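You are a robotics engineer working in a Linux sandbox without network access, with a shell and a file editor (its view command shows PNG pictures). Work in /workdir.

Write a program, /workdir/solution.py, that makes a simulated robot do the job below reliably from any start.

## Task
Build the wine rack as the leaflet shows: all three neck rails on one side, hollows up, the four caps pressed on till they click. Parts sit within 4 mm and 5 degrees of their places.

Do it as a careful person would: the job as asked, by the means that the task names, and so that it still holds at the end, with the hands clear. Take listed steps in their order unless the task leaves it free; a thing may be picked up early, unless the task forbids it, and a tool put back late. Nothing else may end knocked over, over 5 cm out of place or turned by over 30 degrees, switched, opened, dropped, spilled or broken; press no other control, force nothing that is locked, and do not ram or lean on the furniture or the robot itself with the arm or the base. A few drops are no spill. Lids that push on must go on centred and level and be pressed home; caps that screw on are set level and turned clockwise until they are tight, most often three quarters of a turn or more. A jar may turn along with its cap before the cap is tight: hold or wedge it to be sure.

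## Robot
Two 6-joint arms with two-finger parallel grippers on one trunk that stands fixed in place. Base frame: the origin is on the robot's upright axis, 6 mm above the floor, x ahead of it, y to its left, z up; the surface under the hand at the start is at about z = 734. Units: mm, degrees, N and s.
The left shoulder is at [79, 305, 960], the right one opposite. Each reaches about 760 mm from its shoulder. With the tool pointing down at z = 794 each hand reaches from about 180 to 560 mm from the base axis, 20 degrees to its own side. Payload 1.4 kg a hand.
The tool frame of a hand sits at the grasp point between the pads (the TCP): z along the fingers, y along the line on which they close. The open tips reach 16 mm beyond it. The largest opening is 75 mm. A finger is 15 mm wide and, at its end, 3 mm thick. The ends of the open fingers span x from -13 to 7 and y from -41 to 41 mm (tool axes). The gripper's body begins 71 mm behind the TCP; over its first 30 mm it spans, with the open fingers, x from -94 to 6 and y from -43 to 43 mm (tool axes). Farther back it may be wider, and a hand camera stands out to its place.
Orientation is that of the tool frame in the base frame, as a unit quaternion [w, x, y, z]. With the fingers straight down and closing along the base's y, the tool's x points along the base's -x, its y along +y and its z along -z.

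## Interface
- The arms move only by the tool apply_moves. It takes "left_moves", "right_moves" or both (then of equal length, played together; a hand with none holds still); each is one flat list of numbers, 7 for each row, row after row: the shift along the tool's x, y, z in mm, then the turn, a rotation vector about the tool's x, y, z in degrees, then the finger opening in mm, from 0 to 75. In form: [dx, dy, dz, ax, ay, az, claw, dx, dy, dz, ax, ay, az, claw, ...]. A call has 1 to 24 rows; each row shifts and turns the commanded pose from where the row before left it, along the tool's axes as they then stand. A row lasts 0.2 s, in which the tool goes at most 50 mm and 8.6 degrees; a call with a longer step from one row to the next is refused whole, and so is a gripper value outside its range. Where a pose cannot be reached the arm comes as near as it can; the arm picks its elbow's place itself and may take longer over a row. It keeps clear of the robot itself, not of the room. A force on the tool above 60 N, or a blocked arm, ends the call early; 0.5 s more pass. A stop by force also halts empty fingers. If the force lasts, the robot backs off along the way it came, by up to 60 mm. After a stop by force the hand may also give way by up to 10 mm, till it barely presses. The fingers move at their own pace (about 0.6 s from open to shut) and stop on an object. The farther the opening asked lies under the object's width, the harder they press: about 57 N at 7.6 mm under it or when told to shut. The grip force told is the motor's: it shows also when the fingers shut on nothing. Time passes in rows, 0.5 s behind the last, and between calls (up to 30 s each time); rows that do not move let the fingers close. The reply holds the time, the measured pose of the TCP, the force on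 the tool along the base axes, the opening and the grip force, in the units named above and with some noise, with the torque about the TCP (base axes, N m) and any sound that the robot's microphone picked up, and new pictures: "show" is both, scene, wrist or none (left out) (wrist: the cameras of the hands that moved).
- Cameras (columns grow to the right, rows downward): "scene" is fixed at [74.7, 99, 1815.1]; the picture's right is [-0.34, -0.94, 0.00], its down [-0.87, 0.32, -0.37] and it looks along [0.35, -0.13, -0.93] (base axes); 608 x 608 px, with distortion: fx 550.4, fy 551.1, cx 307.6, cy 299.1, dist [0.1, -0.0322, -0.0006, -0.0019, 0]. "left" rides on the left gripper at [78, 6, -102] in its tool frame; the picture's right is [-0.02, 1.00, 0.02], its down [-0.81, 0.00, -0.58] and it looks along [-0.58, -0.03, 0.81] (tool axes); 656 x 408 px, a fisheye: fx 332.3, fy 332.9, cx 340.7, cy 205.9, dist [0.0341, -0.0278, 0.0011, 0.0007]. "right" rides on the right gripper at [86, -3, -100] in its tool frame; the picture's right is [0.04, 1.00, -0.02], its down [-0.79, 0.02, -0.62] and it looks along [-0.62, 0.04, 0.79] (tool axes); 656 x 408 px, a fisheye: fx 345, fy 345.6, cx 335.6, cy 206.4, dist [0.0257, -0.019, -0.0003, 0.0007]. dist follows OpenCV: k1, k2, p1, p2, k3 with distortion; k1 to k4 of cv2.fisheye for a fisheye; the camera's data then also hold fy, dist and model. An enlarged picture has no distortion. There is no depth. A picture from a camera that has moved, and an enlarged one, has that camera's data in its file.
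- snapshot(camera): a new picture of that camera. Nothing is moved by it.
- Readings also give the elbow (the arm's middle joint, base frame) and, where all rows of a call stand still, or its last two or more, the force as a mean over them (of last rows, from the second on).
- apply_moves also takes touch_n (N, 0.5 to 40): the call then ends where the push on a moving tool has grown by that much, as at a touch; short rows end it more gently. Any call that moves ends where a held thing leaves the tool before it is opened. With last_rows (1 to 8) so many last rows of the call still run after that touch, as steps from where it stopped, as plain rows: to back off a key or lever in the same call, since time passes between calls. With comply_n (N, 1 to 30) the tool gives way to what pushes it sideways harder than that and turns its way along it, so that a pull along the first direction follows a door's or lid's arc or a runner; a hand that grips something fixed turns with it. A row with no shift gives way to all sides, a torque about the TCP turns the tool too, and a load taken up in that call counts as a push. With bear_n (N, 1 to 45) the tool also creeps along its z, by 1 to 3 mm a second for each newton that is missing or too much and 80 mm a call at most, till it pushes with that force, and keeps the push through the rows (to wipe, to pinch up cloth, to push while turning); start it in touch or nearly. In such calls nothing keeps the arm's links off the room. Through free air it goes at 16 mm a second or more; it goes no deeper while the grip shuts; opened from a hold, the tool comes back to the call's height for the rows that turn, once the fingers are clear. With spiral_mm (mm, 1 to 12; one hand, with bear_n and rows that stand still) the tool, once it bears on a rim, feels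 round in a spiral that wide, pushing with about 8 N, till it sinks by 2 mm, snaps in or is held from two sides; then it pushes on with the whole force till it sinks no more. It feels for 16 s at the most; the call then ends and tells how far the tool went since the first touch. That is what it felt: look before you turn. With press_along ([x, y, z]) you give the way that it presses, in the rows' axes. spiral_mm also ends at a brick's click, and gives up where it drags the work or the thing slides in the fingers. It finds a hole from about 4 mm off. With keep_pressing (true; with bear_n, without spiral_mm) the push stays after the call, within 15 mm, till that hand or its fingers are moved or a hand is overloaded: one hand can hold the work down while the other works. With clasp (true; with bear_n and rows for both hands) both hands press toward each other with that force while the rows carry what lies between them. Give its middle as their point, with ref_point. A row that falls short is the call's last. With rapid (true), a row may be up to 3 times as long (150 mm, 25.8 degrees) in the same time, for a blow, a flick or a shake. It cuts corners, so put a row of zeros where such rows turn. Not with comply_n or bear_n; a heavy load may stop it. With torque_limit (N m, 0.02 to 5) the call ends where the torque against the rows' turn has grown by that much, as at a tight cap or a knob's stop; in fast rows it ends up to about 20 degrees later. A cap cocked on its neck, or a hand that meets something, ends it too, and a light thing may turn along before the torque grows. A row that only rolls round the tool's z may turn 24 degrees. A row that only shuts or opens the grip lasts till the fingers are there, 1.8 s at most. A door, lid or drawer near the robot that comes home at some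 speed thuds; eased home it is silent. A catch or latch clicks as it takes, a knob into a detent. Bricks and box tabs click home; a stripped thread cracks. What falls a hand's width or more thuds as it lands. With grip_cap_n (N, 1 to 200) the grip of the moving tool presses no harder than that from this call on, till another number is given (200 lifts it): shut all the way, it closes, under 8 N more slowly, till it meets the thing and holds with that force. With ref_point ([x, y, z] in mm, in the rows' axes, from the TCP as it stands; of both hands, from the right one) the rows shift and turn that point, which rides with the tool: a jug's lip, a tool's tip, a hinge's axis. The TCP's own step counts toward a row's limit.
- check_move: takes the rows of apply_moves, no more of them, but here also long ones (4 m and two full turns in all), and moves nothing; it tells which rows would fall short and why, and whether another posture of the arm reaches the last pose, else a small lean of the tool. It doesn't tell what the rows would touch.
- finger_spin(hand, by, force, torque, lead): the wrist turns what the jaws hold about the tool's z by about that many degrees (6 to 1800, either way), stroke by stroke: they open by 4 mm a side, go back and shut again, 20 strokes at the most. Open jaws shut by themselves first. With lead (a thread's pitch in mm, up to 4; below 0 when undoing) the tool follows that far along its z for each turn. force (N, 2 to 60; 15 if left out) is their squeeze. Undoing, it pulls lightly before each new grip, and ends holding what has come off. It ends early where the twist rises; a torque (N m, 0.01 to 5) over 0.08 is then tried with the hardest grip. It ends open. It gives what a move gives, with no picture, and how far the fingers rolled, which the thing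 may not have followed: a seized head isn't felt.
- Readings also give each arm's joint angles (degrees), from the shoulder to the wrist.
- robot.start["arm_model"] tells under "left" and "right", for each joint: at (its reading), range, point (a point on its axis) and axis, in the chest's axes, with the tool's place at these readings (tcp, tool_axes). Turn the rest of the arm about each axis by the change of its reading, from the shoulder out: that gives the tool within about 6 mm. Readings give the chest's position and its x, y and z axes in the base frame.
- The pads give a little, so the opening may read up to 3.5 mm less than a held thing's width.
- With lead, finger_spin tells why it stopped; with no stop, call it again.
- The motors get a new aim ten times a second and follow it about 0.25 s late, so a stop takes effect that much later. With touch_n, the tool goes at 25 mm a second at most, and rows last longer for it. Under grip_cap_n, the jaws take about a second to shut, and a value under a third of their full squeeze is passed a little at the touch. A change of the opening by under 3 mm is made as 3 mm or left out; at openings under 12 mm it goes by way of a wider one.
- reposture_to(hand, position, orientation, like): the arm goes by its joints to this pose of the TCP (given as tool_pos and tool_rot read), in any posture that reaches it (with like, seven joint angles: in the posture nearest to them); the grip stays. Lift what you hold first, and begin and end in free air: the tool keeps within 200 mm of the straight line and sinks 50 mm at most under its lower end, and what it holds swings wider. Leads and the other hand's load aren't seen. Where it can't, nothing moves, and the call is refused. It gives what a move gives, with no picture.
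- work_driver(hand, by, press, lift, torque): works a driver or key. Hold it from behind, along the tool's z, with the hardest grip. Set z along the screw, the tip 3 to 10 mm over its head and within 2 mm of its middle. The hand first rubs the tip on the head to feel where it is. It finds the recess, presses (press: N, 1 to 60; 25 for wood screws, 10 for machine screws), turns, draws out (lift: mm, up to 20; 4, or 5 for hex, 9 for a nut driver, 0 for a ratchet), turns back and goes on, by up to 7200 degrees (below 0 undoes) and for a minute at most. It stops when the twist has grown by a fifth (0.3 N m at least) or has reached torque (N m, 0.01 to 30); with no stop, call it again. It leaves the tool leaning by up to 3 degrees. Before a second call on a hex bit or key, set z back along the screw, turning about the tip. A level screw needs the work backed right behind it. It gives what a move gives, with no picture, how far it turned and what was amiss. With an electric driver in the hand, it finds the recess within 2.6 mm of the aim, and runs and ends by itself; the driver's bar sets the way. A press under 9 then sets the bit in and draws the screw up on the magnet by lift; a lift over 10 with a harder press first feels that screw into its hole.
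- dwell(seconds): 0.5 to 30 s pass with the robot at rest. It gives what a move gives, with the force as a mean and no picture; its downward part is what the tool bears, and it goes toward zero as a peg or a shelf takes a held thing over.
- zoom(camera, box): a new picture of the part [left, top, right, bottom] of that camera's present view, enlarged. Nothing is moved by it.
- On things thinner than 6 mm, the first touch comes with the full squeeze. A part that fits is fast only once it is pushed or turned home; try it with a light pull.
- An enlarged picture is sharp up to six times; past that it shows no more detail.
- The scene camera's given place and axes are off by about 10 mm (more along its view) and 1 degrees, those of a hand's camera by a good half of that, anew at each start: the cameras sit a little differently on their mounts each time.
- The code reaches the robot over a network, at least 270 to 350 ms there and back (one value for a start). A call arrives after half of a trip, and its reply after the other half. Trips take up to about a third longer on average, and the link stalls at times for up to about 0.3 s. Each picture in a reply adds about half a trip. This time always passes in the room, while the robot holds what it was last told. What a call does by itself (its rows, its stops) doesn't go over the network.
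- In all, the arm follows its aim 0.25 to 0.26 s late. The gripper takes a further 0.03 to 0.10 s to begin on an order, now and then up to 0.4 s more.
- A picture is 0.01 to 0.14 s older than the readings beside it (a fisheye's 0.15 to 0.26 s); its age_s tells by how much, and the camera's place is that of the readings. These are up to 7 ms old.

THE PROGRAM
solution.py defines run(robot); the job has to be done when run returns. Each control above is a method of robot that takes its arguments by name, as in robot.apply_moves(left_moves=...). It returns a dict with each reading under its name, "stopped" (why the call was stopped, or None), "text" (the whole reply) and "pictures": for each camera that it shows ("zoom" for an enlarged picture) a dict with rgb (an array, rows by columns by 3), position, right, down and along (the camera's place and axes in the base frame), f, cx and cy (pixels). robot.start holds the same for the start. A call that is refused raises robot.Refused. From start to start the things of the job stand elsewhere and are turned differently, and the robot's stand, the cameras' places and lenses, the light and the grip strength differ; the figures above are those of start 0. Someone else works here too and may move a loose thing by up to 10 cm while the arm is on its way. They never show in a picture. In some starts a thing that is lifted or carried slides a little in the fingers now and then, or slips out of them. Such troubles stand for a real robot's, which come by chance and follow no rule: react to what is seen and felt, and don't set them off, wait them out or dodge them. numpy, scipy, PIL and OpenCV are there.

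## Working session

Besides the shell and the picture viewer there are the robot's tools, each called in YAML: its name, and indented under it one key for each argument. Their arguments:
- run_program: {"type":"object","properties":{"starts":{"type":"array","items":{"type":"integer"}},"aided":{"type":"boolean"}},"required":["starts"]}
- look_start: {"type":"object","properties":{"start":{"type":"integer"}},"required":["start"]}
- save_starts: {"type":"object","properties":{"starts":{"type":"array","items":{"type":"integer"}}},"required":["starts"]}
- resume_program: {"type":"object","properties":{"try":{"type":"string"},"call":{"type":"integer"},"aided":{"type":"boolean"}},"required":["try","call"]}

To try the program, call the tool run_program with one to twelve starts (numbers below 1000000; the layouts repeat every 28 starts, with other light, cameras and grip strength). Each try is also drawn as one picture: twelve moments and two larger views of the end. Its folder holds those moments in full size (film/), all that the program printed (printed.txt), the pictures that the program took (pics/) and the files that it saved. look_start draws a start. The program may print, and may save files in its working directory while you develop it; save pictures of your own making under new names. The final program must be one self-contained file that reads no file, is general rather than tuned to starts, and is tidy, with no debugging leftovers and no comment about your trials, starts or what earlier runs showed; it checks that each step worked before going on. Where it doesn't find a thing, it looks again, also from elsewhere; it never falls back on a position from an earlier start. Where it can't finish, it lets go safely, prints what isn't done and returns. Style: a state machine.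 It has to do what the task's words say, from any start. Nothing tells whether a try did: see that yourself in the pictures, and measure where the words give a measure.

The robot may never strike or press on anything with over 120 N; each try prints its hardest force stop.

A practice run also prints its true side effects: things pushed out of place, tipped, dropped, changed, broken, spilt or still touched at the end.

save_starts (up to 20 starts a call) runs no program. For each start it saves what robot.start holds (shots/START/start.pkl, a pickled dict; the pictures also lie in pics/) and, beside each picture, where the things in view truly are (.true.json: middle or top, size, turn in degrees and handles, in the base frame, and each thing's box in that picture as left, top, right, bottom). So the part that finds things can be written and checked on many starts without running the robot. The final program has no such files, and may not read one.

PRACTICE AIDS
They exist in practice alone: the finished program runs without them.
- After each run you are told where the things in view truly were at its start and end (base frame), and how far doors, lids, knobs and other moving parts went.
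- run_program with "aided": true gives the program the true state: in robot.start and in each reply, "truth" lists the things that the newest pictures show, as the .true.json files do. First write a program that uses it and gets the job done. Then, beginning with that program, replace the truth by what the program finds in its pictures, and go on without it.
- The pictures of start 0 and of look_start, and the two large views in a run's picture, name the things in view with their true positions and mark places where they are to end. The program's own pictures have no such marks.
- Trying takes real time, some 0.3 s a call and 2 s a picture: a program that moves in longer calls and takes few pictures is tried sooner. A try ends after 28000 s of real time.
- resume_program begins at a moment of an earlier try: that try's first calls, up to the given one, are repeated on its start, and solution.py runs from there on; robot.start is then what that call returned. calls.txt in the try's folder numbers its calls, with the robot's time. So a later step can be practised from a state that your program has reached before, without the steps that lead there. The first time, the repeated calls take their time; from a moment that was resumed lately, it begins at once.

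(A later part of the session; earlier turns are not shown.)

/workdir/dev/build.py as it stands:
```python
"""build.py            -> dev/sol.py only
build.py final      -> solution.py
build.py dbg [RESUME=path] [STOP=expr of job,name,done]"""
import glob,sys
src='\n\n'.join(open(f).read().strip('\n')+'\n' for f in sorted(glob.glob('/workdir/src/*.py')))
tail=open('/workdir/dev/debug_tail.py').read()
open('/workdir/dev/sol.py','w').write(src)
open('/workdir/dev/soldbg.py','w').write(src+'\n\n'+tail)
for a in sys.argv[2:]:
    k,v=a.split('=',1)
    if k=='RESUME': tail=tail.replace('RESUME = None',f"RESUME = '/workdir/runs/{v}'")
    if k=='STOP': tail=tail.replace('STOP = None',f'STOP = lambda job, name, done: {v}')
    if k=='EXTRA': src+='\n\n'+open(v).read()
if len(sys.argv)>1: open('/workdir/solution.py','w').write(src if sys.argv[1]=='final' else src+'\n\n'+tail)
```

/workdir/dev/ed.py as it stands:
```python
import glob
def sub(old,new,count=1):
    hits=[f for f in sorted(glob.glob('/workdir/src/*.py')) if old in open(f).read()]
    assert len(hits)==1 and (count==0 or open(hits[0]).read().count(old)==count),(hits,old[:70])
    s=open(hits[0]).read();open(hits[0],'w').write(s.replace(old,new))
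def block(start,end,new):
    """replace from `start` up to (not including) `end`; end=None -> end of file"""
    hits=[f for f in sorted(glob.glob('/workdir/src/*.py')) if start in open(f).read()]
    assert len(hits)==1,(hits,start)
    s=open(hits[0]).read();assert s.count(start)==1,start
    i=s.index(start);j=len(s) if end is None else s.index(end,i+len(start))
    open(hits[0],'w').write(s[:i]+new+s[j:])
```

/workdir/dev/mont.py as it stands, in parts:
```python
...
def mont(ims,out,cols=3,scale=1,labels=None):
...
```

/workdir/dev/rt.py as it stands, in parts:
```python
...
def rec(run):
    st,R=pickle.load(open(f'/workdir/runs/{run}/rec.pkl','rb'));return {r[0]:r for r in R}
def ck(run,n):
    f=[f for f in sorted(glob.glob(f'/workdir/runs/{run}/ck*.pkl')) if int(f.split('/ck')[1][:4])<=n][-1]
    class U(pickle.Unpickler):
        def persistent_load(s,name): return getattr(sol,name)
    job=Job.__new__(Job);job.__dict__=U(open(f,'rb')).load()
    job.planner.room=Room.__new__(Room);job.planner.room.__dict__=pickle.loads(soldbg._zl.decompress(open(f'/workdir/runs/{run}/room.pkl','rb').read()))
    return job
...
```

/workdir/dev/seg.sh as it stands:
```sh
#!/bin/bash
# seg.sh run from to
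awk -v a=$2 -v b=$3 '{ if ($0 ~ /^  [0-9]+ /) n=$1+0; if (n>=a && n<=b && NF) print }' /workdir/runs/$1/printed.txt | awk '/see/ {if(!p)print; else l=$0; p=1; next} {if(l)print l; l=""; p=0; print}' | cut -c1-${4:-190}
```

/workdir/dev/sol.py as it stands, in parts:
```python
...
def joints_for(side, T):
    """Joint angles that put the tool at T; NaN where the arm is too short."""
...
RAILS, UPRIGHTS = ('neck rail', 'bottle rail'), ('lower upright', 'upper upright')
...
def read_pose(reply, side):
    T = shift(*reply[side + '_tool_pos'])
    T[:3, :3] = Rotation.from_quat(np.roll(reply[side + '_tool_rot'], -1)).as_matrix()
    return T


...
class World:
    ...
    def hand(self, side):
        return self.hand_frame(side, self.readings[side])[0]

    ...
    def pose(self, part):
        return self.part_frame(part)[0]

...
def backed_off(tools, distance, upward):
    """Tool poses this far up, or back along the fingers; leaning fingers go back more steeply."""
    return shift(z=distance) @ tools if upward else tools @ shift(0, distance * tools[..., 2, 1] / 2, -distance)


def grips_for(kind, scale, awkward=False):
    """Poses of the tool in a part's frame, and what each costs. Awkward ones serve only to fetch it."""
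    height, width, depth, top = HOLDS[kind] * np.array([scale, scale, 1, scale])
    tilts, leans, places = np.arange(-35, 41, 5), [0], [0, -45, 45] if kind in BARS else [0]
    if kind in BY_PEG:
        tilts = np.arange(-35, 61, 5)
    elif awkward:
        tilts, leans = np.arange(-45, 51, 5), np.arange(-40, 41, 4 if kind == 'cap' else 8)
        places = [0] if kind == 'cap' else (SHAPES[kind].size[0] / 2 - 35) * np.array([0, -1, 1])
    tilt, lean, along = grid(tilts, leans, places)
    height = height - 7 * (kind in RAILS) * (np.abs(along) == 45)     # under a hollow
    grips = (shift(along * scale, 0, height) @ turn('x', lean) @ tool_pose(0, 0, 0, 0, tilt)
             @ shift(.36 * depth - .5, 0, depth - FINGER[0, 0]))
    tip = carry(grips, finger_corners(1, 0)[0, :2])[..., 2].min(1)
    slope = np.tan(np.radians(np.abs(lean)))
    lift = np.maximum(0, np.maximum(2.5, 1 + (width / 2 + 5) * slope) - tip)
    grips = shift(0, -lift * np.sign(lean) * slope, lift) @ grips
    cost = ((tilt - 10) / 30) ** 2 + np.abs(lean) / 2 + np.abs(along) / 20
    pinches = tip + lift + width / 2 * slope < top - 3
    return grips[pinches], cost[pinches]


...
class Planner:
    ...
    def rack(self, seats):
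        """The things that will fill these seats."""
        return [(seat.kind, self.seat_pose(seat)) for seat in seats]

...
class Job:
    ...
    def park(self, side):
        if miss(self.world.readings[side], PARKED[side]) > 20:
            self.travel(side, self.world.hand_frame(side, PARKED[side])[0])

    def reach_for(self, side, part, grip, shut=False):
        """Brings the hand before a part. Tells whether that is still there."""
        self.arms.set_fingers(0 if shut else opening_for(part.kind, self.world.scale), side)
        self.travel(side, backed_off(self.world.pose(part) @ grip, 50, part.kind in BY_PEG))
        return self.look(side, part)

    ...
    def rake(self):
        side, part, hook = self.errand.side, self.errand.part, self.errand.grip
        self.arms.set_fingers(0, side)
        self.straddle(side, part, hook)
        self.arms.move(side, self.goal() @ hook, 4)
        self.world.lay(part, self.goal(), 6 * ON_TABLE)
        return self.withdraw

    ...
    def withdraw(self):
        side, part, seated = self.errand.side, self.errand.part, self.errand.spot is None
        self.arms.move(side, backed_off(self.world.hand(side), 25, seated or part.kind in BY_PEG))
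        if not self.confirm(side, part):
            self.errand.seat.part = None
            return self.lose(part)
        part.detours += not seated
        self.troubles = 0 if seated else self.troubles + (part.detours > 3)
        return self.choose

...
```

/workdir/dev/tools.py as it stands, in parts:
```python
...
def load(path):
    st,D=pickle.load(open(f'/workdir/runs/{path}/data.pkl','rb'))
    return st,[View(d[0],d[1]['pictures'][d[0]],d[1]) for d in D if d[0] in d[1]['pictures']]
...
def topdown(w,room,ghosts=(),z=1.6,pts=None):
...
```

View /workdir/v/a.png

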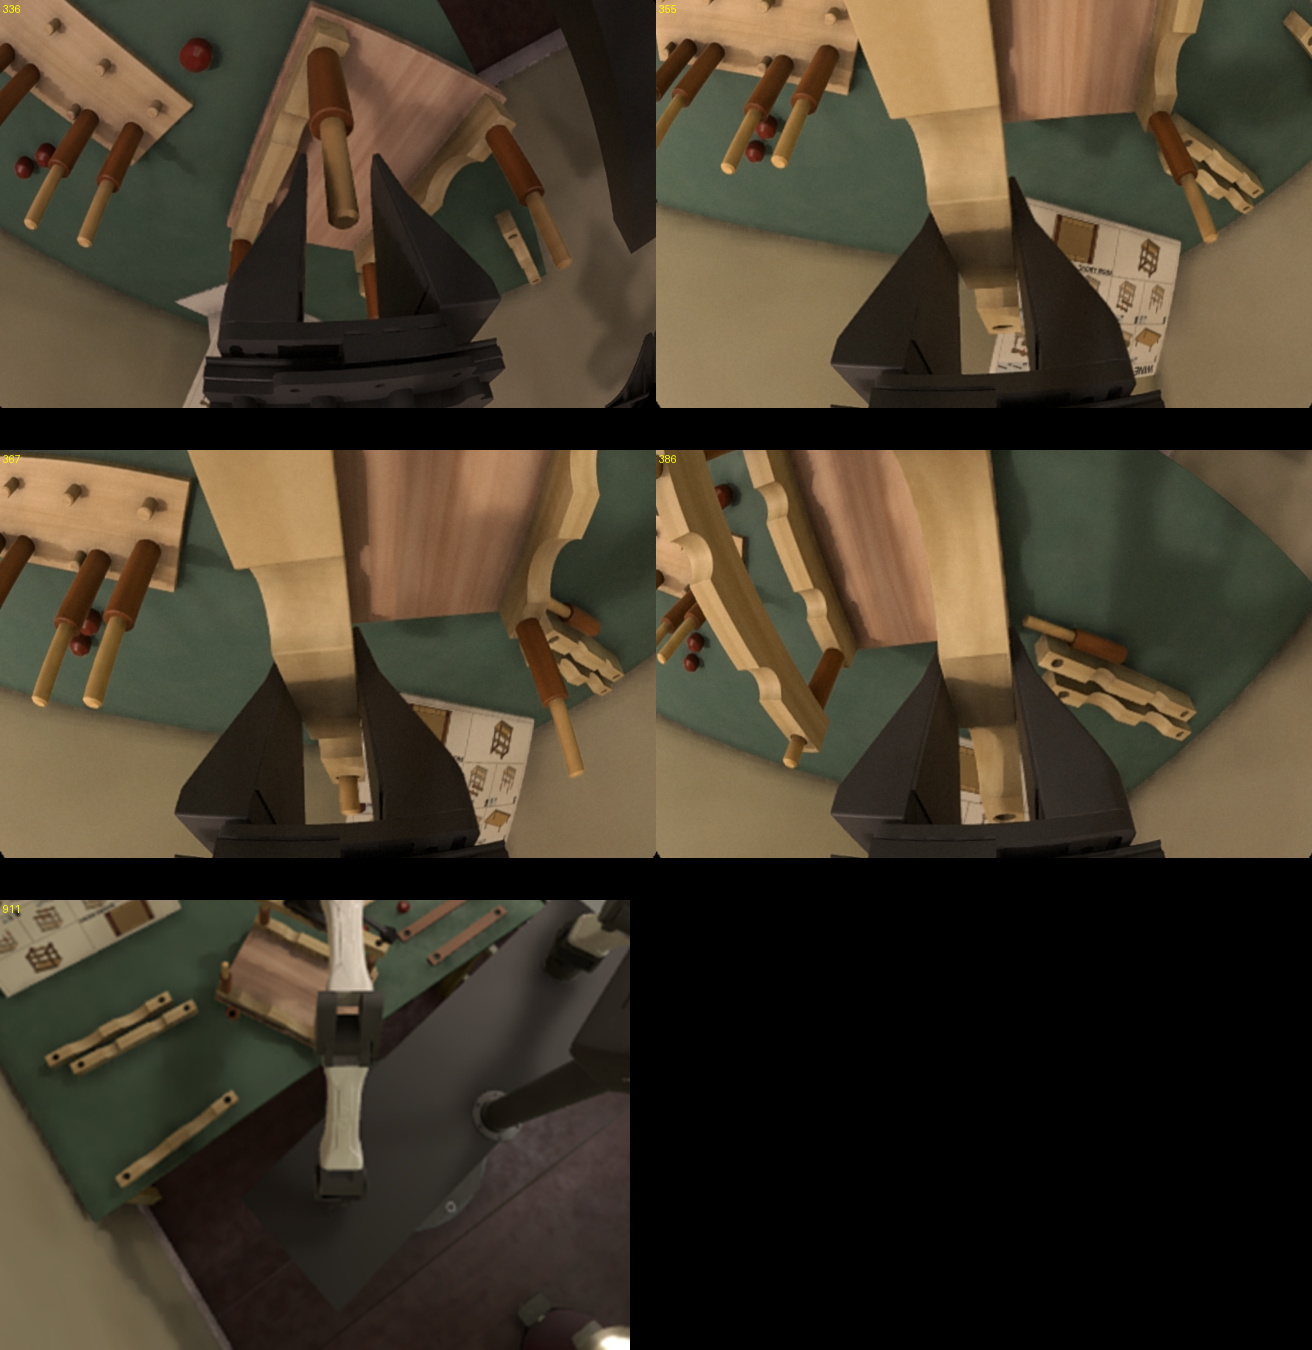

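```bash
cd /workdir/dev
grep -E "^REACH|^SLIDE|^PLAN|^FIND" ../runs/028_start192/printed.txt | cut -c1-170;  grep -E "^REACH|^SLIDE|^SEARCH" ../runs/028_start184/printed.txt | head -14| cut -c1-170; ./seg.sh 028_start184 210 247 170
```

```text
PLAN #37 done 0 t249 
REACH #37 done 0 t286 left neck rail cost 2 tilt 5 lean 0 at [4.4 -0.0 23.2] from [319.1 80.9 730.9] to spot [296.6 433.3 730.9]
SLIDE_BASE #58 done 0 t371 
REACH #84 done 0 t431 right cap cost 15 tilt 36 lean -24 at [-7.7 -6.1 23.9] from [697.1 -88.8 731.6] to spot [355.3 249.6 731.6]
REACH #112 done 0 t491 left neck rail cost 3 tilt 0 lean 0 at [-4.2 0.0 23.6] from [495.8 380.0 731.9] to seat [462.9 60.6 750.4]
REACH #147 done 1 t571 left bottle rail cost 9 tilt 40 lean -8 at [-5.1 -0.1 20.2] from [646.1 412.1 732.0] to spot [514.8 184.0 732.0]
REACH #174 done 1 t630 left bottle rail cost 2 tilt 0 lean 0 at [-4.2 0.0 23.6] from [515.4 184.2 732.1] to seat [304.9 11.3 750.6]
REACH #203 done 2 t693 right lower upright cost 2 tilt 35 lean 0 at [-5.1 0.0 94.8] from [495.6 -250.5 740.6] to seat [428.3 171.2 785.5]
REACH #238 done 3 t779 right lower upright cost 1 tilt 20 lean 0 at [-4.7 -1.7 96.1] from [509.7 -132.6 740.5] to seat [495.8 -49.1 785.5]
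REACH #263 done 4 t834 right lower upright cost 1 tilt 15 lean 0 at [-4.8 0.0 96.5] from [501.3 -304.3 740.6] to seat [338.7 -97.4 785.5]
REACH #288 done 5 t891 right lower upright cost 1 tilt 15 lean 0 at [-4.5 -1.6 96.5] from [496.6 -209.2 740.5] to seat [270.9 122.9 785.4]
REACH #315 done 6 t949 left neck rail cost 2 tilt 15 lean 0 at [4.8 -0.0 22.4] from [297.1 433.7 731.9] to seat [461.8 60.5 857.5]
REACH #347 done 7 t1041 left bottle rail cost 2 tilt 5 lean 0 at [-4.4 0.0 23.2] from [424.4 347.7 731.8] to seat [304.9 12.4 857.4]
REACH #374 done 8 t1142 right upper upright cost 3 tilt 50 lean 0 at [-4.7 -1.7 93.4] from [561.9 -118.6 740.4] to seat [428.8 170.9 892.4]
REACH #403 done 9 t1222 right cap cost 504 tilt -19 lean -50 at [6.4 20.0 23.6] from [764.6 -156.3 731.8] to spot [734.1 -189.4 731.8]
REACH #415 done 9 t1283 right upper upright cost 1 tilt 25 lean 0 at [-5.1 0.0 95.7] from [562.1 -321.8 740.4] to seat [338.4 -97.6 892.5]
REACH #424 done 9 t1308 right upper upright cost 1 tilt 25 lean 0 at [-5.1 0.0 95.7] from [586.3 -317.2 739.9] to seat [337.7 -97.4 892.5]
FIND_RACK #453 done 9 t1371 
PLAN #488 done 9 t1464 
REACH #488 done 9 t1481 right upper upright cost 2 tilt 35 lean 0 at [-5.1 0.0 94.8] from [580.1 -219.9 740.4] to seat [566.2 -122.7 892.3]
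SLIDE_BASE #37 done 0 t300 
REACH #69 done 0 t378 left neck rail cost 3 tilt 0 lean 0 at [-4.2 0.0 23.1] from [310.5 470.7 749.8] to seat [422.3 230.3 767.9]
REACH #101 done 1 t450 left bottle rail cost 3 tilt 0 lean 0 at [-4.2 0.0 23.1] from [481.6 444.2 749.9] to seat [322.1 105.2 767.9]
REACH #127 done 2 t514 left side tie cost 500 tilt 17 lean -30 at [5.5 13.5 19.5] from [178.0 -109.3 749.9] to spot [222.8 -112.7 749.9]
SEARCH #131 done 2 t522 
REACH #143 done 2 t559 right lower upright cost 1 tilt 20 lean 0 at [-5.0 0.0 93.7] from [339.5 -224.4 758.4] to seat [234.1 175.3 802.1]
REACH #178 done 3 t644 right lower upright cost 1 tilt 15 lean 0 at [-4.5 -1.6 94.2] from [346.2 -182.6 758.5] to seat [409.3 34.5 802.2]
REACH #204 done 4 t717 left side tie cost 499 tilt 9 lean -30 at [2.8 13.2 19.4] from [178.2 -109.8 750.1] to spot [223.1 -113.1 750.1]
SEARCH #213 done 4 t743 
REACH #226 done 4 t781 right side tie cost 17 tilt -5 lean 16 at [-0.8 -4.1 21.3] from [191.0 -170.8 750.1] to spot [472.4 -351.6 750.1]
SEARCH #246 done 4 t828 
REACH #251 done 4 t844 right side tie cost 11 tilt -5 lean 0 at [-61.4 0.0 18.9] from [203.5 -160.7 750.0] to spot [422.3 -346.4 750.0]
REACH #273 done 4 t898 left lower upright cost 1 tilt 20 lean 0 at [-2.5 4.3 93.7] from [347.5 -61.9 758.5] to seat [335.0 300.3 802.3]
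REACH #304 done 5 t977 left lower upright cost 2 tilt 30 lean 0 at [-2.6 4.4 92.9] from [346.8 -122.3 758.5] to seat [510.1 159.5 802.2]
  210 l20 gap0.0 F[-5.9 4.0 -1.9] grip[124.1 39.6 -202.4 -9.4 -8.9 -26.6] 
  211 l20 gap0.0 F[-2.1 4.8 0.2] grip[2.8 -11.5 -50.6 -0.1 0.4 0.1] 
  212 l2 gap0.0 F[-1.9 4.0 0.1] grip[2.8 -11.5 -50.6 -0.1 0.4 0.1] 
    see base(0,0.80)[1.3 0.5 -0.2 0.1 -0.2 -0.0] side tie(549,0.25)[0.6 5.4 0.2 0.2 -0.1 -0.6] low: s20(549,0.25) s1.0036
    see base(0,0.80)[1.1 0.5 -0.4 0.1 -0.2 -0.0] side tie(410,0.21)[-41.5 -15.9 -0.3 0.2 -0.1 -0.3] low: s20(410,0.21) s1.0038
  213 l4 gap38.0 F[1.3 -0.3 -0.5] grip[2.0 -2.9 -53.6 -1.4 0.0 0.1] 
CHOOSE #213 done 4 t743 
SEARCH #213 done 4 t743 
  214 l21 gap38.0 F[2.9 -1.9 0.5] 
  215 l21 gap38.0 F[0.3 -0.4 -1.5] 
  216 l20 gap38.0 F[1.7 1.1 1.4] 
  217 r19 gap28.1 F[-2.3 1.3 -1.0] 
  218 r18 gap28.1 F[1.0 0.6 1.1] 
  219 r4 gap74.6 F[0.1 0.1 -0.1] 
  220 r2 gap74.6 F[0.1 -0.2 -0.2] 
    see base(293,0.94)[-0.2 -0.6 0.1 -0.1 0.0 -0.0] low: s1.0036
  221 r19 gap74.6 F[-1.2 1.5 -1.7] 
  222 r18 gap74.6 F[-0.1 -0.4 -1.4] 
  223 l24 gap38.0 F[-2.0 1.7 -1.0] 
  224 l23 gap38.0 F[-2.2 3.8 -0.7] 
  225 l4 gap74.9 F[0.8 -1.5 0.3] 
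  226 l2 gap74.9 F[1.0 -1.4 0.6] 
    see base(1390,0.97)[-0.2 -0.0 0.4 -0.1 -0.0 -0.0] low: s1.0036
CHOOSE #226 done 4 t778 
REACH #226 done 4 t781 right side tie cost 17 tilt -5 lean 16 at [-0.8 -4.1 21.3] from [191.0 -170.8 750.1] to spot [472.4 -351.6 750.1]
  227 l24 gap74.9 F[2.4 -0.3 0.4] 
  228 l23 gap74.9 F[1.5 0.5 1.1] 
  229 r4 gap37.6 F[0.0 -1.5 0.2] grip[295.1 121.2 -173.8 -1.6 -25.4 153.5] 
  230 r24 gap37.6 F[-0.5 0.4 -0.2] grip[167.3 -26.9 -132.4 1.0 -14.7 68.9] 
  231 r23 gap37.6 F[-2.1 -0.8 0.8] grip[0.6 5.8 -49.6 0.0 0.0 0.4] 
  232 r2 gap37.6 F[-1.9 -1.1 0.8] grip[0.6 5.8 -49.6 0.0 0.0 0.4] 
    see base(121,0.91)[-0.8 -0.0 -0.7 0.1 -0.1 -0.2] side tie(640,0.95)[0.3 0.2 -0.4 0.1 -0.0 -0.1] low: s1.0036
GRASP #232 done 4 t800 
  233 r4 gap37.6 F[0.4 -0.5 1.9] grip[0.4 5.4 -36.9 -0.1 0.1 -0.4] 
  234 r2 gap37.6 F[0.4 -0.7 1.6] grip[0.4 5.4 -36.9 -0.1 0.1 -0.4] 
    see base(91,0.84)[2.2 0.2 0.3 -0.0 -0.0 0.2] side tie(682,0.95)[0.4 0.4 0.2 0.0 -0.0 0.3] low: s1.0036
  235 r3 gap37.6 F[0.1 -1.1 2.0] grip[-0.3 2.9 -30.1 -0.1 0.0 -0.1] 
  236 r4 gap37.6 F[0.5 -0.9 2.0] grip[0.0 2.5 -16.4 -0.0 0.0 0.2] 
  237 r4 gap37.6 F[0.1 -0.5 1.2] grip[0.6 2.1 -3.4 0.2 -0.2 -0.0] 
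  238 r4 gap27.7 F[-0.5 -0.6 0.6] grip[0.6 2.5 -2.8 -0.0 -0.3 0.1] 
  239 r3 gap27.7 F[-2.6 -1.0 1.7] grip[-0.1 0.1 -0.6 -0.2 -0.3 0.1] 
  240 r4 gap21.8 F[-0.6 -0.3 0.2] grip[-0.3 0.4 -0.5 -0.1 -0.1 -0.1] 
  241 r4 gap21.8 F[0.5 0.3 -2.0] goal[-306.2 138.4 11.3 12.5 13.1 93.6] 
  242 r2 gap21.8 F[0.5 0.5 -1.7] goal[-306.2 138.6 11.3 12.5 13.1 93.6] 
    see base(45,0.86)[-1.0 -0.3 -0.1 0.0 -0.0 -0.1] side tie(391,0.80)[-0.4 -1.6 5.0 -2.6 0.9 0.2] low: s1.0037
CARRY #242 done 4 t813 
  243 r19 gap0.0 F[1.1 1.4 -0.1] goal[-280.9 147.8 99.5 9.7 11.8 94.3] stopped in row 10 (right hand): the held thing left the tool; the commanded pose is now the measure
TROUBLE stopped in row 10 (right hand): the held thing left the tool; the commanded pose is now the measured one ['carry', 'travel', 'follow', 'send']
Trouble: stopped in row 10 (right hand): the held thing left the tool; the commanded pose is now the measured one.
RECOVER #243 done 4 t825 
  244 l3 gap74.9 F[-0.7 0.1 -0.6] 
  245 r3 gap0.0 F[1.3 1.2 -0.3] goal[-280.8 147.8 99.4 9.8 11.8 94.2] 
  246 r4 gap38.0 F[0.7 0.7 -0.2] goal[-280.8 147.8 99.4 9.8 11.8 94.2] 
CHOOSE #246 done 4 t828 
SEARCH #246 done 4 t828 
  247 r20 gap38.0 F[0.4 0.6 0.3] 
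```

```bash
cd /workdir/dev; ./seg.sh 028_start192 403 410 250; python -c "
from rt import *
run='028_start192';R=rec(run)
for n in (403,404,405,406,407): r=R[n][3];print(n,r['right_joint angles'],joints_for('right',read_pose(r,'right')),r['right_tool_pos'],r['right_elbow'])
j=ck(run,403);w=j.world
mont([topdown(w,j.planner.room,z=1.6)],'/workdir/v/a.png',1,1,[0])
print([(p.kind,w.pose(p)[:2,3]) for p in ck(run,37).world.parts if p.kind=='cap'],w.x[w.arm['right']['trim']])
"; python -c "
import pickle;s=pickle.load(open('/workdir/shots/0/start.pkl','rb'));print([j['range'] for j in s['arm_model']['right']['joints']] if 'joints' in s['arm_model']['right'] else s['arm_model']['right'])"
```

```text
  403 r2 gap28.1 F[-3.0 -4.4 -1.6] 
    see base(380,0.98)[-0.1 -0.0 0.0 0.0 0.1 -0.0] upper upright(387,0.98)[0.2 0.0 0.0 -0.1 0.0 -0.0] low: s1.0295
CHOOSE #403 done 9 t1220 
REACH #403 done 9 t1222 right cap cost 504 tilt -19 lean -50 at [6.4 20.0 23.6] from [764.6 -156.3 731.8] to spot [734.1 -189.4 731.8]
  404 r4 gap11.2 F[1.6 2.6 1.8] grip[-312.0 -192.0 -381.3 -22.4 -24.0 88.3] 
  405 r20 gap18.8 F[-4.9 5.3 22.8] grip[-183.2 -243.4 -222.0 12.3 -30.4 57.1] 
  406 r19 gap0.0 F[-8.8 -4.8 -1.3] grip[-94.3 -246.6 -166.5 29.3 -20.0 34.8] stops so far: 1 stopped in row 8 (right hand): the arm was blocked (hand on something outside); the commanded pose is now the measured one stopped in row 8 (right hand): the
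TROUBLE stopped in row 8 (right hand): the arm was blocked (hand on something outside); the commanded pose is now the measured one ['reach', 'reach_for', 'travel', 'follow', 'send']
Trouble: stopped in row 8 (right hand): the arm was blocked (hand on something outside); the commanded pose is now the measured one.
RECOVER #406 done 9 t1266 
  407 l3 gap39.0 F[-0.5 -0.9 -1.5] stops so far: 1 
  408 r5 gap0.0 F[0.3 0.5 -1.1] grip[-100.2 -230.8 -161.0 24.0 -19.5 34.8] stops so far: 1 
  409 r4 gap43.1 F[-1.5 -1.0 -0.8] grip[-100.6 -231.1 -161.2 24.1 -19.6 34.8] stops so far: 1 
CHOOSE #409 done 9 t1270 
SEARCH #409 done 9 t1270 
  410 r14 gap43.1 F[11.4 1.8 0.1] stops so far: 1 
403 [54.3, 38.3, 0.0, 56.6, 31.8, 96.9, 1.7] [54.31 38.34 56.53 31.83  7.    1.68] [424.6, 175.0, 1027.8] [166.9, -151.0, 1167.0]
404 [54.3, 38.3, 0.0, 56.8, 31.5, 96.9, 1.7] [54.28 38.17 57.05 31.29  6.91  1.63] [424.8, 175.1, 1027.3] [166.9, -151.0, 1167.0]
405 [38.9, 48.4, 0.0, 61.9, -7.3, 91.5, -44.6] [ 38.97  48.36  61.97  -7.42   1.63 -44.66] [622.1, 108.9, 1022.6] [228.9, -162.9, 1134.9]
406 [31.8, 56.2, 0.0, 61.4, -25.2, 91.6, -72.2] [ 31.83  56.17  61.41 -25.17   1.66 -72.25] [698.5, 41.3, 1023.3] [263.2, -174.0, 1106.9]
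407 [31.9, 56.1, 0.0, 61.1, -22.2, 91.7, -72.1] [ 31.94  56.01  61.22 -22.28   1.75 -72.  ] [696.7, 41.7, 1014.7] [263.2, -174.0, 1106.9]
[('cap', array([ 426.76, -427.95])), ('cap', array([ 764.56, -156.25])), ('cap', array([693.91, -90.15])), ('cap', array([ 536.59, -411.88]))] [ 8.41 -4.83 -2.37 -0.06 -1.02 -0.17]
{'at': [1.33, 3.13, 0.0, 105.68, 71.15, 89.73, 1.25], 'range': [[-148.0, 173.0], [-88.0, 118.0], [0.0, 0.0], [2.0, 175.0], [-88.0, 88.0], [2.0, 178.0], [-118.0, 118.0]], 'point': [[60.0, -300.0, -40.9], [80.0, -299.5, 0.0], [80.0, -299.5, 0.0], [94.4, -299.2, 263.6], [345.6, -293.4, 241.4], [385.1, -292.5, 167.4], [345.7, -293.2, 132.1]], 'axis': [[0.0, 0.0, 1.0], [-0.0232, 0.9997, 0.0], [0.0, 0.0, 0.0], [-0.0232, 0.9997, 0.0], [-0.0232, 0.9997, 0.0], [-0.9997, -0.0232, -0.0007], [0.0006, 0.0048, -1.0]], 'slides': [False, False, False, False, False, False, False], 'tcp': [301.8, -292.6, 1.1], 'tool_axes': [[-1.0, -0.0013, -0.0006], [-0.0013, 1.0, 0.0048], [0.0006, 0.0048, -1.0]]}
```

View /workdir/runs/028_start192/film.png

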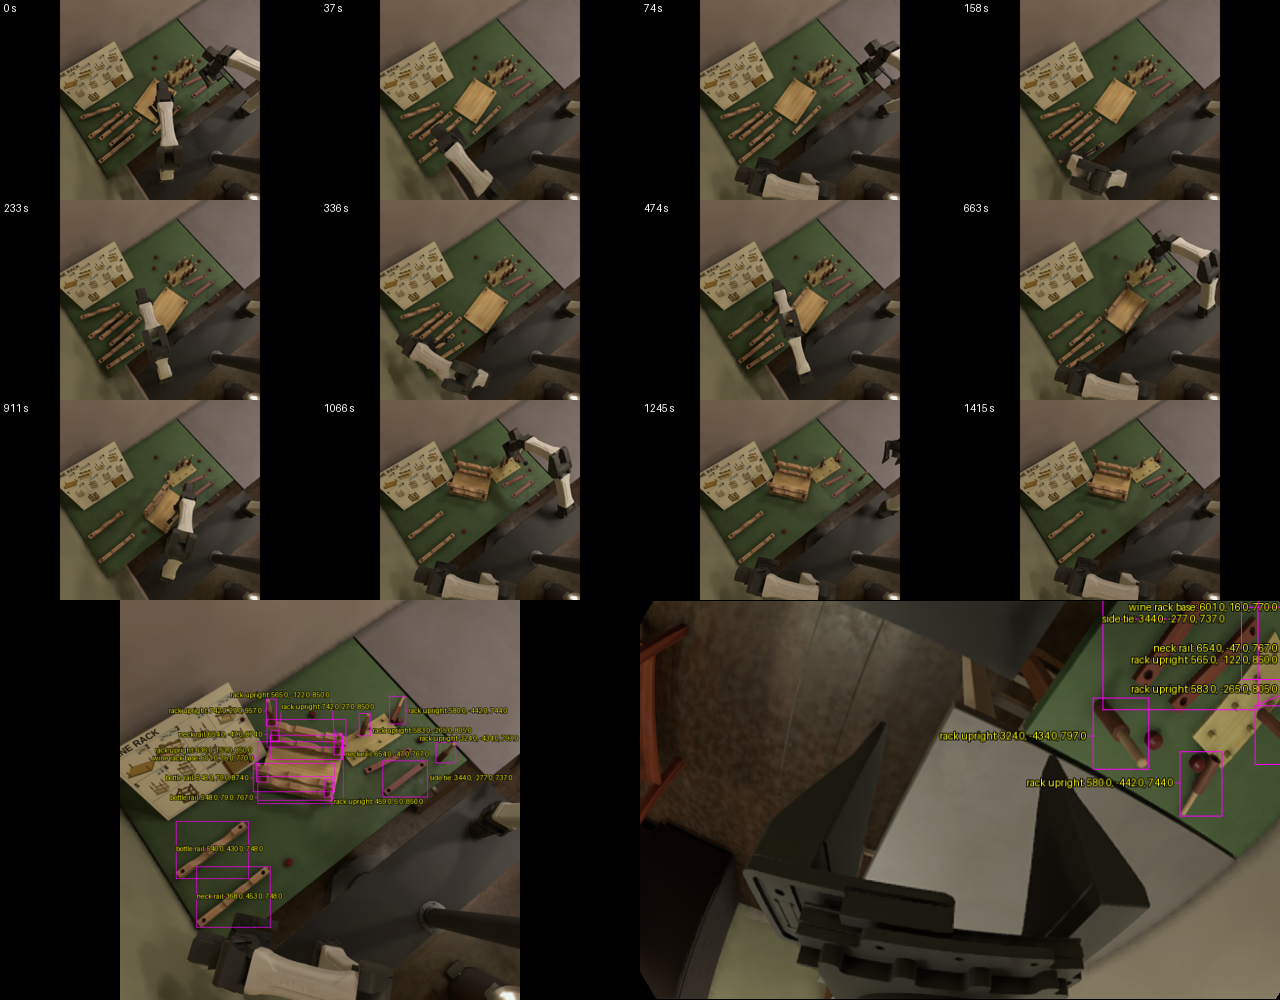

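```bash
cd /workdir
cat > solution.py <<'E'
import pickle
def run(robot):
    st,R=pickle.load(open('/workdir/runs/028_start193/rec.pkl','rb'));R={r[0]:r for r in R}
    for n in (361,362,363,364):
        r=robot.apply_moves(**R[n][2],**({'show':'scene'} if n>361 else {}));print(n,r['clock'],R[n][3]['clock'],r['left_tool_pos'],R[n][3]['left_tool_pos'],'thud' in r['text'])
E
```

```text
(no output)
```

resume_program:
  try: "028_start193"
  call: 360

```text
start 193: the program ran to its end; ended at 916 s after 4 calls; force stops 0; side effects: rack neck is still touched; picture: runs/029_start193/film.png
truly, at the start (base frame, mm): wine rack base middle [478.0, 85.0, 779.0], turned -177.0 degrees; neck rail middle [631.0, 365.0, 757.0], turned -105.0 degrees; bottle rail middle [330.0, 447.0, 757.0], turned -96.0 degrees; rack upright middle [441.0, -132.0, 814.0], turned 43.0 degrees; rack upright middle [461.0, -162.0, 814.0], turned 159.0 degrees; rack upright middle [443.0, -223.0, 814.0], turned -157.0 degrees; rack upright middle [438.0, -288.0, 814.0], turned 118.0 degrees; neck rail middle [539.0, 382.0, 757.0], turned -104.0 degrees; bottle rail middle [585.0, 408.0, 757.0], turned -103.0 degrees; rack upright middle [502.0, -129.0, 814.0], turned 38.0 degrees; rack upright middle [517.0, -176.0, 814.0], turned -89.0 degrees; rack upright middle [503.0, -255.0, 814.0], turned 48.0 degrees; rack upright middle [497.0, -292.0, 814.0], turned -92.0 degrees; neck rail middle [459.0, 335.0, 757.0], turned 75.0 degrees; bottle rail middle [399.0, 389.0, 757.0], turned -96.0 degrees; side tie middle [273.0, 66.0, 746.0], turned 79.0 degrees
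truly, at the end (base frame, mm): wine rack base middle [395.0, 68.0, 779.0], turned -159.0 degrees; neck rail middle [425.0, -9.0, 776.0], turned -159.0 degrees; bottle rail middle [330.0, 447.0, 757.0], turned -96.0 degrees; rack upright middle [475.0, 187.0, 860.0], turned 81.0 degrees; rack upright middle [257.0, 105.0, 860.0], turned -160.0 degrees; rack upright middle [533.0, 32.0, 860.0], turned -133.0 degrees; rack upright middle [316.0, -51.0, 860.0], turned 160.0 degrees; neck rail middle [539.0, 382.0, 757.0], turned -104.0 degrees; bottle rail middle [585.0, 408.0, 757.0], turned -103.0 degrees; rack upright middle [502.0, -129.0, 814.0], turned 38.0 degrees; rack upright middle [517.0, -176.0, 814.0], turned -89.0 degrees; rack upright middle [503.0, -255.0, 814.0], turned 48.0 degrees; rack upright middle [497.0, -292.0, 814.0], turned -92.0 degrees; neck rail middle [424.0, -10.0, 903.0], turned 21.0 degrees; bottle rail middle [366.0, 146.0, 776.0], turned -159.0 degrees; side tie middle [234.0, -269.0, 746.0], turned 83.0 degrees
361 909.3 909.4 [416.9, -15.8, 944.6] [416.8, -15.7, 944.5] False
362 911.4 911.4 [416.2, -15.5, 933.0] [416.5, -15.9, 933.9] False
363 913.5 913.4 [416.8, -15.6, 921.9] [417.9, -16.0, 922.7] False
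364 915.7 915.4 [417.3, -16.6, 910.9] [418.1, -16.5, 911.0] False
```

```bash
cd /workdir/dev; python - <<'E'
from ed import *
sub('''        """Brings the hand before a part. Tells whether that is still there."""
''','''        """Brings the hand before a part. Tells whether that is still there."""
        if shut:
            self.park(side)     # it may still straddle a peg
''')
sub("4 if kind == 'cap' else 8)","8 if kind in RAILS else 4)")
sub("slope < top - 3","slope < top - 4")
sub("backed_off(self.world.hand(side), 25,","backed_off(self.world.hand(side), 30 if part.kind in RAILS else 25,")
E
python build.py; ./seg.sh 028_start183 196 250 150 | grep -v "^Trouble\| l3 \|RECOVER\|CARRY"
```

```text
  196 l17 gap38.6 F[2.0 0.8 1.3] 
  197 r4 gap28.9 F[0.6 -0.2 0.0] grip[237.4 201.0 -360.7 38.1 20.8 121.2] 
  198 r23 gap28.9 F[-3.5 2.2 -1.4] grip[156.1 6.7 -240.4 20.3 12.8 54.4] 
  199 r22 gap28.9 F[-4.6 -0.3 -0.3] grip[-27.0 0.3 -40.5 0.1 0.4 0.2] 
  200 r2 gap28.9 F[-3.3 -0.2 -0.1] grip[-27.0 0.3 -40.5 0.1 0.4 0.2] 
    see base(854,0.88)[1.0 1.0 0.4 0.0 -0.1 0.1] lower upright(268,0.95)[-0.5 0.6 0.1 0.0 0.0 0.1] low: s1.0432
GRASP #200 done 2 t665 
  201 r4 gap28.9 F[-0.1 -0.1 1.8] grip[-20.9 -1.0 -31.2 0.3 0.1 -0.1] 
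  202 r3 gap28.9 F[-3.4 0.0 0.2] grip[-19.8 -0.0 -29.2 -0.2 0.1 0.0] 
  203 r6 gap28.9 F[-1.7 -0.0 1.3] grip[-3.4 -0.5 -4.9 0.0 -0.3 -0.0] 
  204 r3 gap28.9 F[1.2 -0.1 1.4] grip[0.9 0.3 0.4 -0.0 -0.3 -0.0] 
  205 r4 gap11.6 F[-1.3 -0.3 0.9] grip[0.3 0.1 0.7 -0.0 -0.3 -0.0] 
  206 r4 gap11.6 F[0.4 0.4 -2.3] goal[40.9 -170.9 -37.2 -0.1 0.0 22.6] 
  207 r2 gap11.6 F[0.2 -0.2 -1.7] goal[40.9 -170.9 -37.2 -0.1 0.0 22.6] 
    see base(785,0.89)[0.3 0.0 0.3 -0.1 0.0 0.1] lower upright(172,0.94)[1.3 2.0 -0.1 1.3 -0.9 -0.0] low: s1.0433
  208 r8 gap11.6 F[0.5 0.1 -2.6] goal[42.7 -168.0 -5.9 1.3 -0.4 22.6] 
  209 r14 gap11.6 F[-2.5 -1.8 -2.6] goal[3.1 -63.4 62.1 -1.3 0.4 5.6] 
  210 r13 gap11.6 F[-5.4 -3.3 -0.9] goal[-1.3 -4.2 33.8 -0.3 0.2 0.0] 
  211 r2 gap11.6 F[-4.0 -2.7 -1.1] goal[-1.2 -4.2 33.8 -0.3 0.1 0.0] 
    see base(640,0.91)[1.6 0.0 -0.4 -0.0 0.0 0.2] lower upright(307,0.98)[-1.1 -2.1 0.1 -1.2 0.7 -0.0] low: s1.0433
INSERT #211 done 2 t689 
  212 r3 gap11.6 F[5.7 2.9 -0.2] goal[1.2 -0.4 30.6 -0.1 0.2 -0.1] 
  213 r3 gap11.6 F[4.5 1.4 0.4] goal[0.1 0.4 28.4 -0.1 0.1 0.0] 
  214 r2 gap11.6 F[4.3 2.1 -0.1] goal[0.1 0.5 28.4 -0.1 0.1 0.1] 
    see base(631,0.93)[0.8 -0.0 0.4 -0.0 -0.1 0.2] lower upright(307,0.98)[-0.1 -0.1 -0.0 -0.1 0.1 -0.0] low: s1.0432
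  215 r3 gap11.6 F[5.6 2.5 0.3] goal[-0.1 -0.5 27.0 0.1 -0.4 -0.2] 
  216 r5 gap11.6 F[-4.8 -2.5 2.4] goal[1.0 -0.1 22.5 0.2 -0.4 -0.0] 
  217 r6 gap11.6 F[-1.8 -1.2 16.7] goal[1.5 -0.1 19.7 0.7 -0.6 -0.1] 
TROUBLE the lower upright does not go on ['insert']
  219 r4 gap11.6 F[2.0 1.5 1.4] goal[1.8 -1.2 18.1 0.7 -0.8 -0.1] 
  220 r7 gap11.6 F[-2.7 -1.1 -1.7] goal[2.8 -1.0 34.2 0.7 -0.6 -0.0] 
  221 r2 gap11.6 F[-1.2 -0.6 -1.4] goal[2.5 -0.7 34.3 0.7 -0.6 0.0] 
    see base(616,0.96)[-1.3 -0.4 0.2 -0.0 -0.0 -0.2] lower upright(309,0.98)[-0.5 -0.9 0.0 -0.6 0.4 -0.0] low: s1.0432
  222 r5 gap11.6 F[-4.7 -2.2 -1.1] goal[2.6 -1.9 35.1 -0.2 -0.1 0.0] 
  223 r2 gap11.6 F[-3.8 -1.8 -0.9] goal[2.6 -1.9 35.1 -0.2 -0.1 -0.0] 
    see base(619,0.90)[-0.5 0.5 -0.2 0.0 0.0 -0.1] lower upright(309,0.98)[0.0 0.1 -0.0 -0.1 0.1 -0.0] low: s1.0432
INSERT #223 done 2 t716 
  224 r3 gap11.6 F[4.6 2.2 0.4] goal[-1.0 -1.6 29.9 -0.3 0.1 -0.1] 
  225 r3 gap11.6 F[0.6 -0.3 1.1] goal[-0.1 0.1 29.7 0.0 -0.1 -0.1] 
  226 r3 gap11.6 F[0.1 -0.4 1.2] goal[0.2 -0.1 28.6 0.0 -0.1 -0.1] 
  227 r2 gap11.6 F[-0.2 -0.2 0.8] goal[0.3 -0.1 28.6 0.0 -0.1 -0.1] 
    see base(632,0.95)[2.1 0.4 -0.2 -0.0 -0.0 0.3] lower upright(310,0.98)[-0.1 -0.1 0.0 -0.0 0.0 -0.0] low: s1.0433
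  228 r3 gap11.6 F[5.3 2.0 0.4] goal[-2.0 -2.2 25.3 0.3 0.2 -0.0] 
  229 r3 gap11.6 F[-0.8 -1.0 -2.1] goal[-1.8 -2.9 26.8 0.0 0.0 0.4] 
  230 r5 gap11.6 F[1.7 0.1 9.9] goal[-2.4 -2.9 23.8 -0.0 0.1 0.0] 
TROUBLE the lower upright does not go on ['insert']
  232 r3 gap11.6 F[1.2 0.6 1.9] goal[-0.2 -2.0 22.7 0.2 -0.1 -0.1] 
  233 r6 gap11.6 F[2.6 1.5 -1.7] goal[-0.0 -4.5 31.5 -0.1 0.2 -0.2] 
  234 r4 gap11.6 F[0.0 0.5 -2.3] goal[-0.4 -4.4 35.2 -0.1 0.2 -0.2] 
  235 r2 gap11.6 F[0.5 0.6 -1.9] goal[-0.5 -4.3 35.2 -0.1 0.2 -0.2] 
    see base(616,0.97)[-1.3 -1.1 0.5 -0.0 -0.0 -0.1] lower upright(310,0.95)[-0.0 -0.1 -0.0 -0.1 0.1 -0.0] low: s1.0432
  236 r5 gap11.6 F[-4.7 -2.0 -1.1] goal[1.3 -3.4 34.5 -0.2 0.0 -0.1] 
  237 r2 gap11.6 F[-3.9 -1.7 -0.9] goal[1.4 -3.5 34.5 -0.2 0.0 -0.1] 
    see base(614,0.96)[-0.4 1.0 -0.2 0.0 0.0 -0.1] lower upright(310,0.90)[0.0 0.1 -0.0 0.1 -0.0 -0.0] low: s1.0432
INSERT #237 done 2 t744 
  238 r3 gap11.6 F[-0.2 -0.5 1.3] goal[-0.9 0.3 33.7 -0.1 0.1 0.2] 
  239 r3 gap11.6 F[-0.2 -0.2 1.9] goal[-0.1 -0.0 27.9 -0.2 0.2 0.1] 
  240 r2 gap11.6 F[0.0 -0.5 1.1] goal[-0.0 -0.1 27.9 -0.2 0.2 0.1] 
    see base(628,0.95)[1.6 0.1 -0.4 0.0 0.0 0.2] lower upright(310,0.98)[-0.0 -0.0 0.0 0.0 -0.0 -0.0] low: s1.0433
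  241 r3 gap11.6 F[-1.5 -1.7 0.5] goal[0.6 0.9 25.8 0.0 -0.0 -0.0] 
  242 r3 gap11.6 F[-0.9 -0.8 -0.1] goal[2.3 2.9 26.9 0.3 -0.1 0.0] 
  243 r3 gap11.6 F[2.3 0.6 1.1] goal[1.1 3.0 25.9 0.2 -0.0 0.0] 
  244 r3 gap11.6 F[3.7 1.6 -0.7] goal[0.7 2.0 25.4 0.1 0.1 0.0] 
  245 r3 gap11.6 F[-3.4 -2.2 -0.8] goal[1.4 2.3 27.3 -0.1 -0.3 0.0] 
  246 r6 gap11.6 F[2.9 1.4 7.7] goal[1.0 0.5 22.1 -0.3 -0.1 -0.1] 
TROUBLE the lower upright does not go on ['insert']
  248 r3 gap11.6 F[2.6 1.7 1.4] goal[0.9 -1.2 20.4 -0.2 -0.0 -0.1] 
  249 r6 gap11.6 F[0.9 0.8 -2.2] goal[1.9 0.1 33.8 -0.2 -0.0 -0.1] 
  250 r2 gap11.6 F[0.7 0.3 -1.8] goal[1.8 0.2 33.8 -0.2 -0.0 -0.1] 
    see base(623,0.94)[-1.0 -0.7 0.5 -0.0 -0.0 0.0] lower upright(310,0.96)[-0.1 -0.1 -0.0 -0.1 0.1 -0.0] low: s1.0433
```

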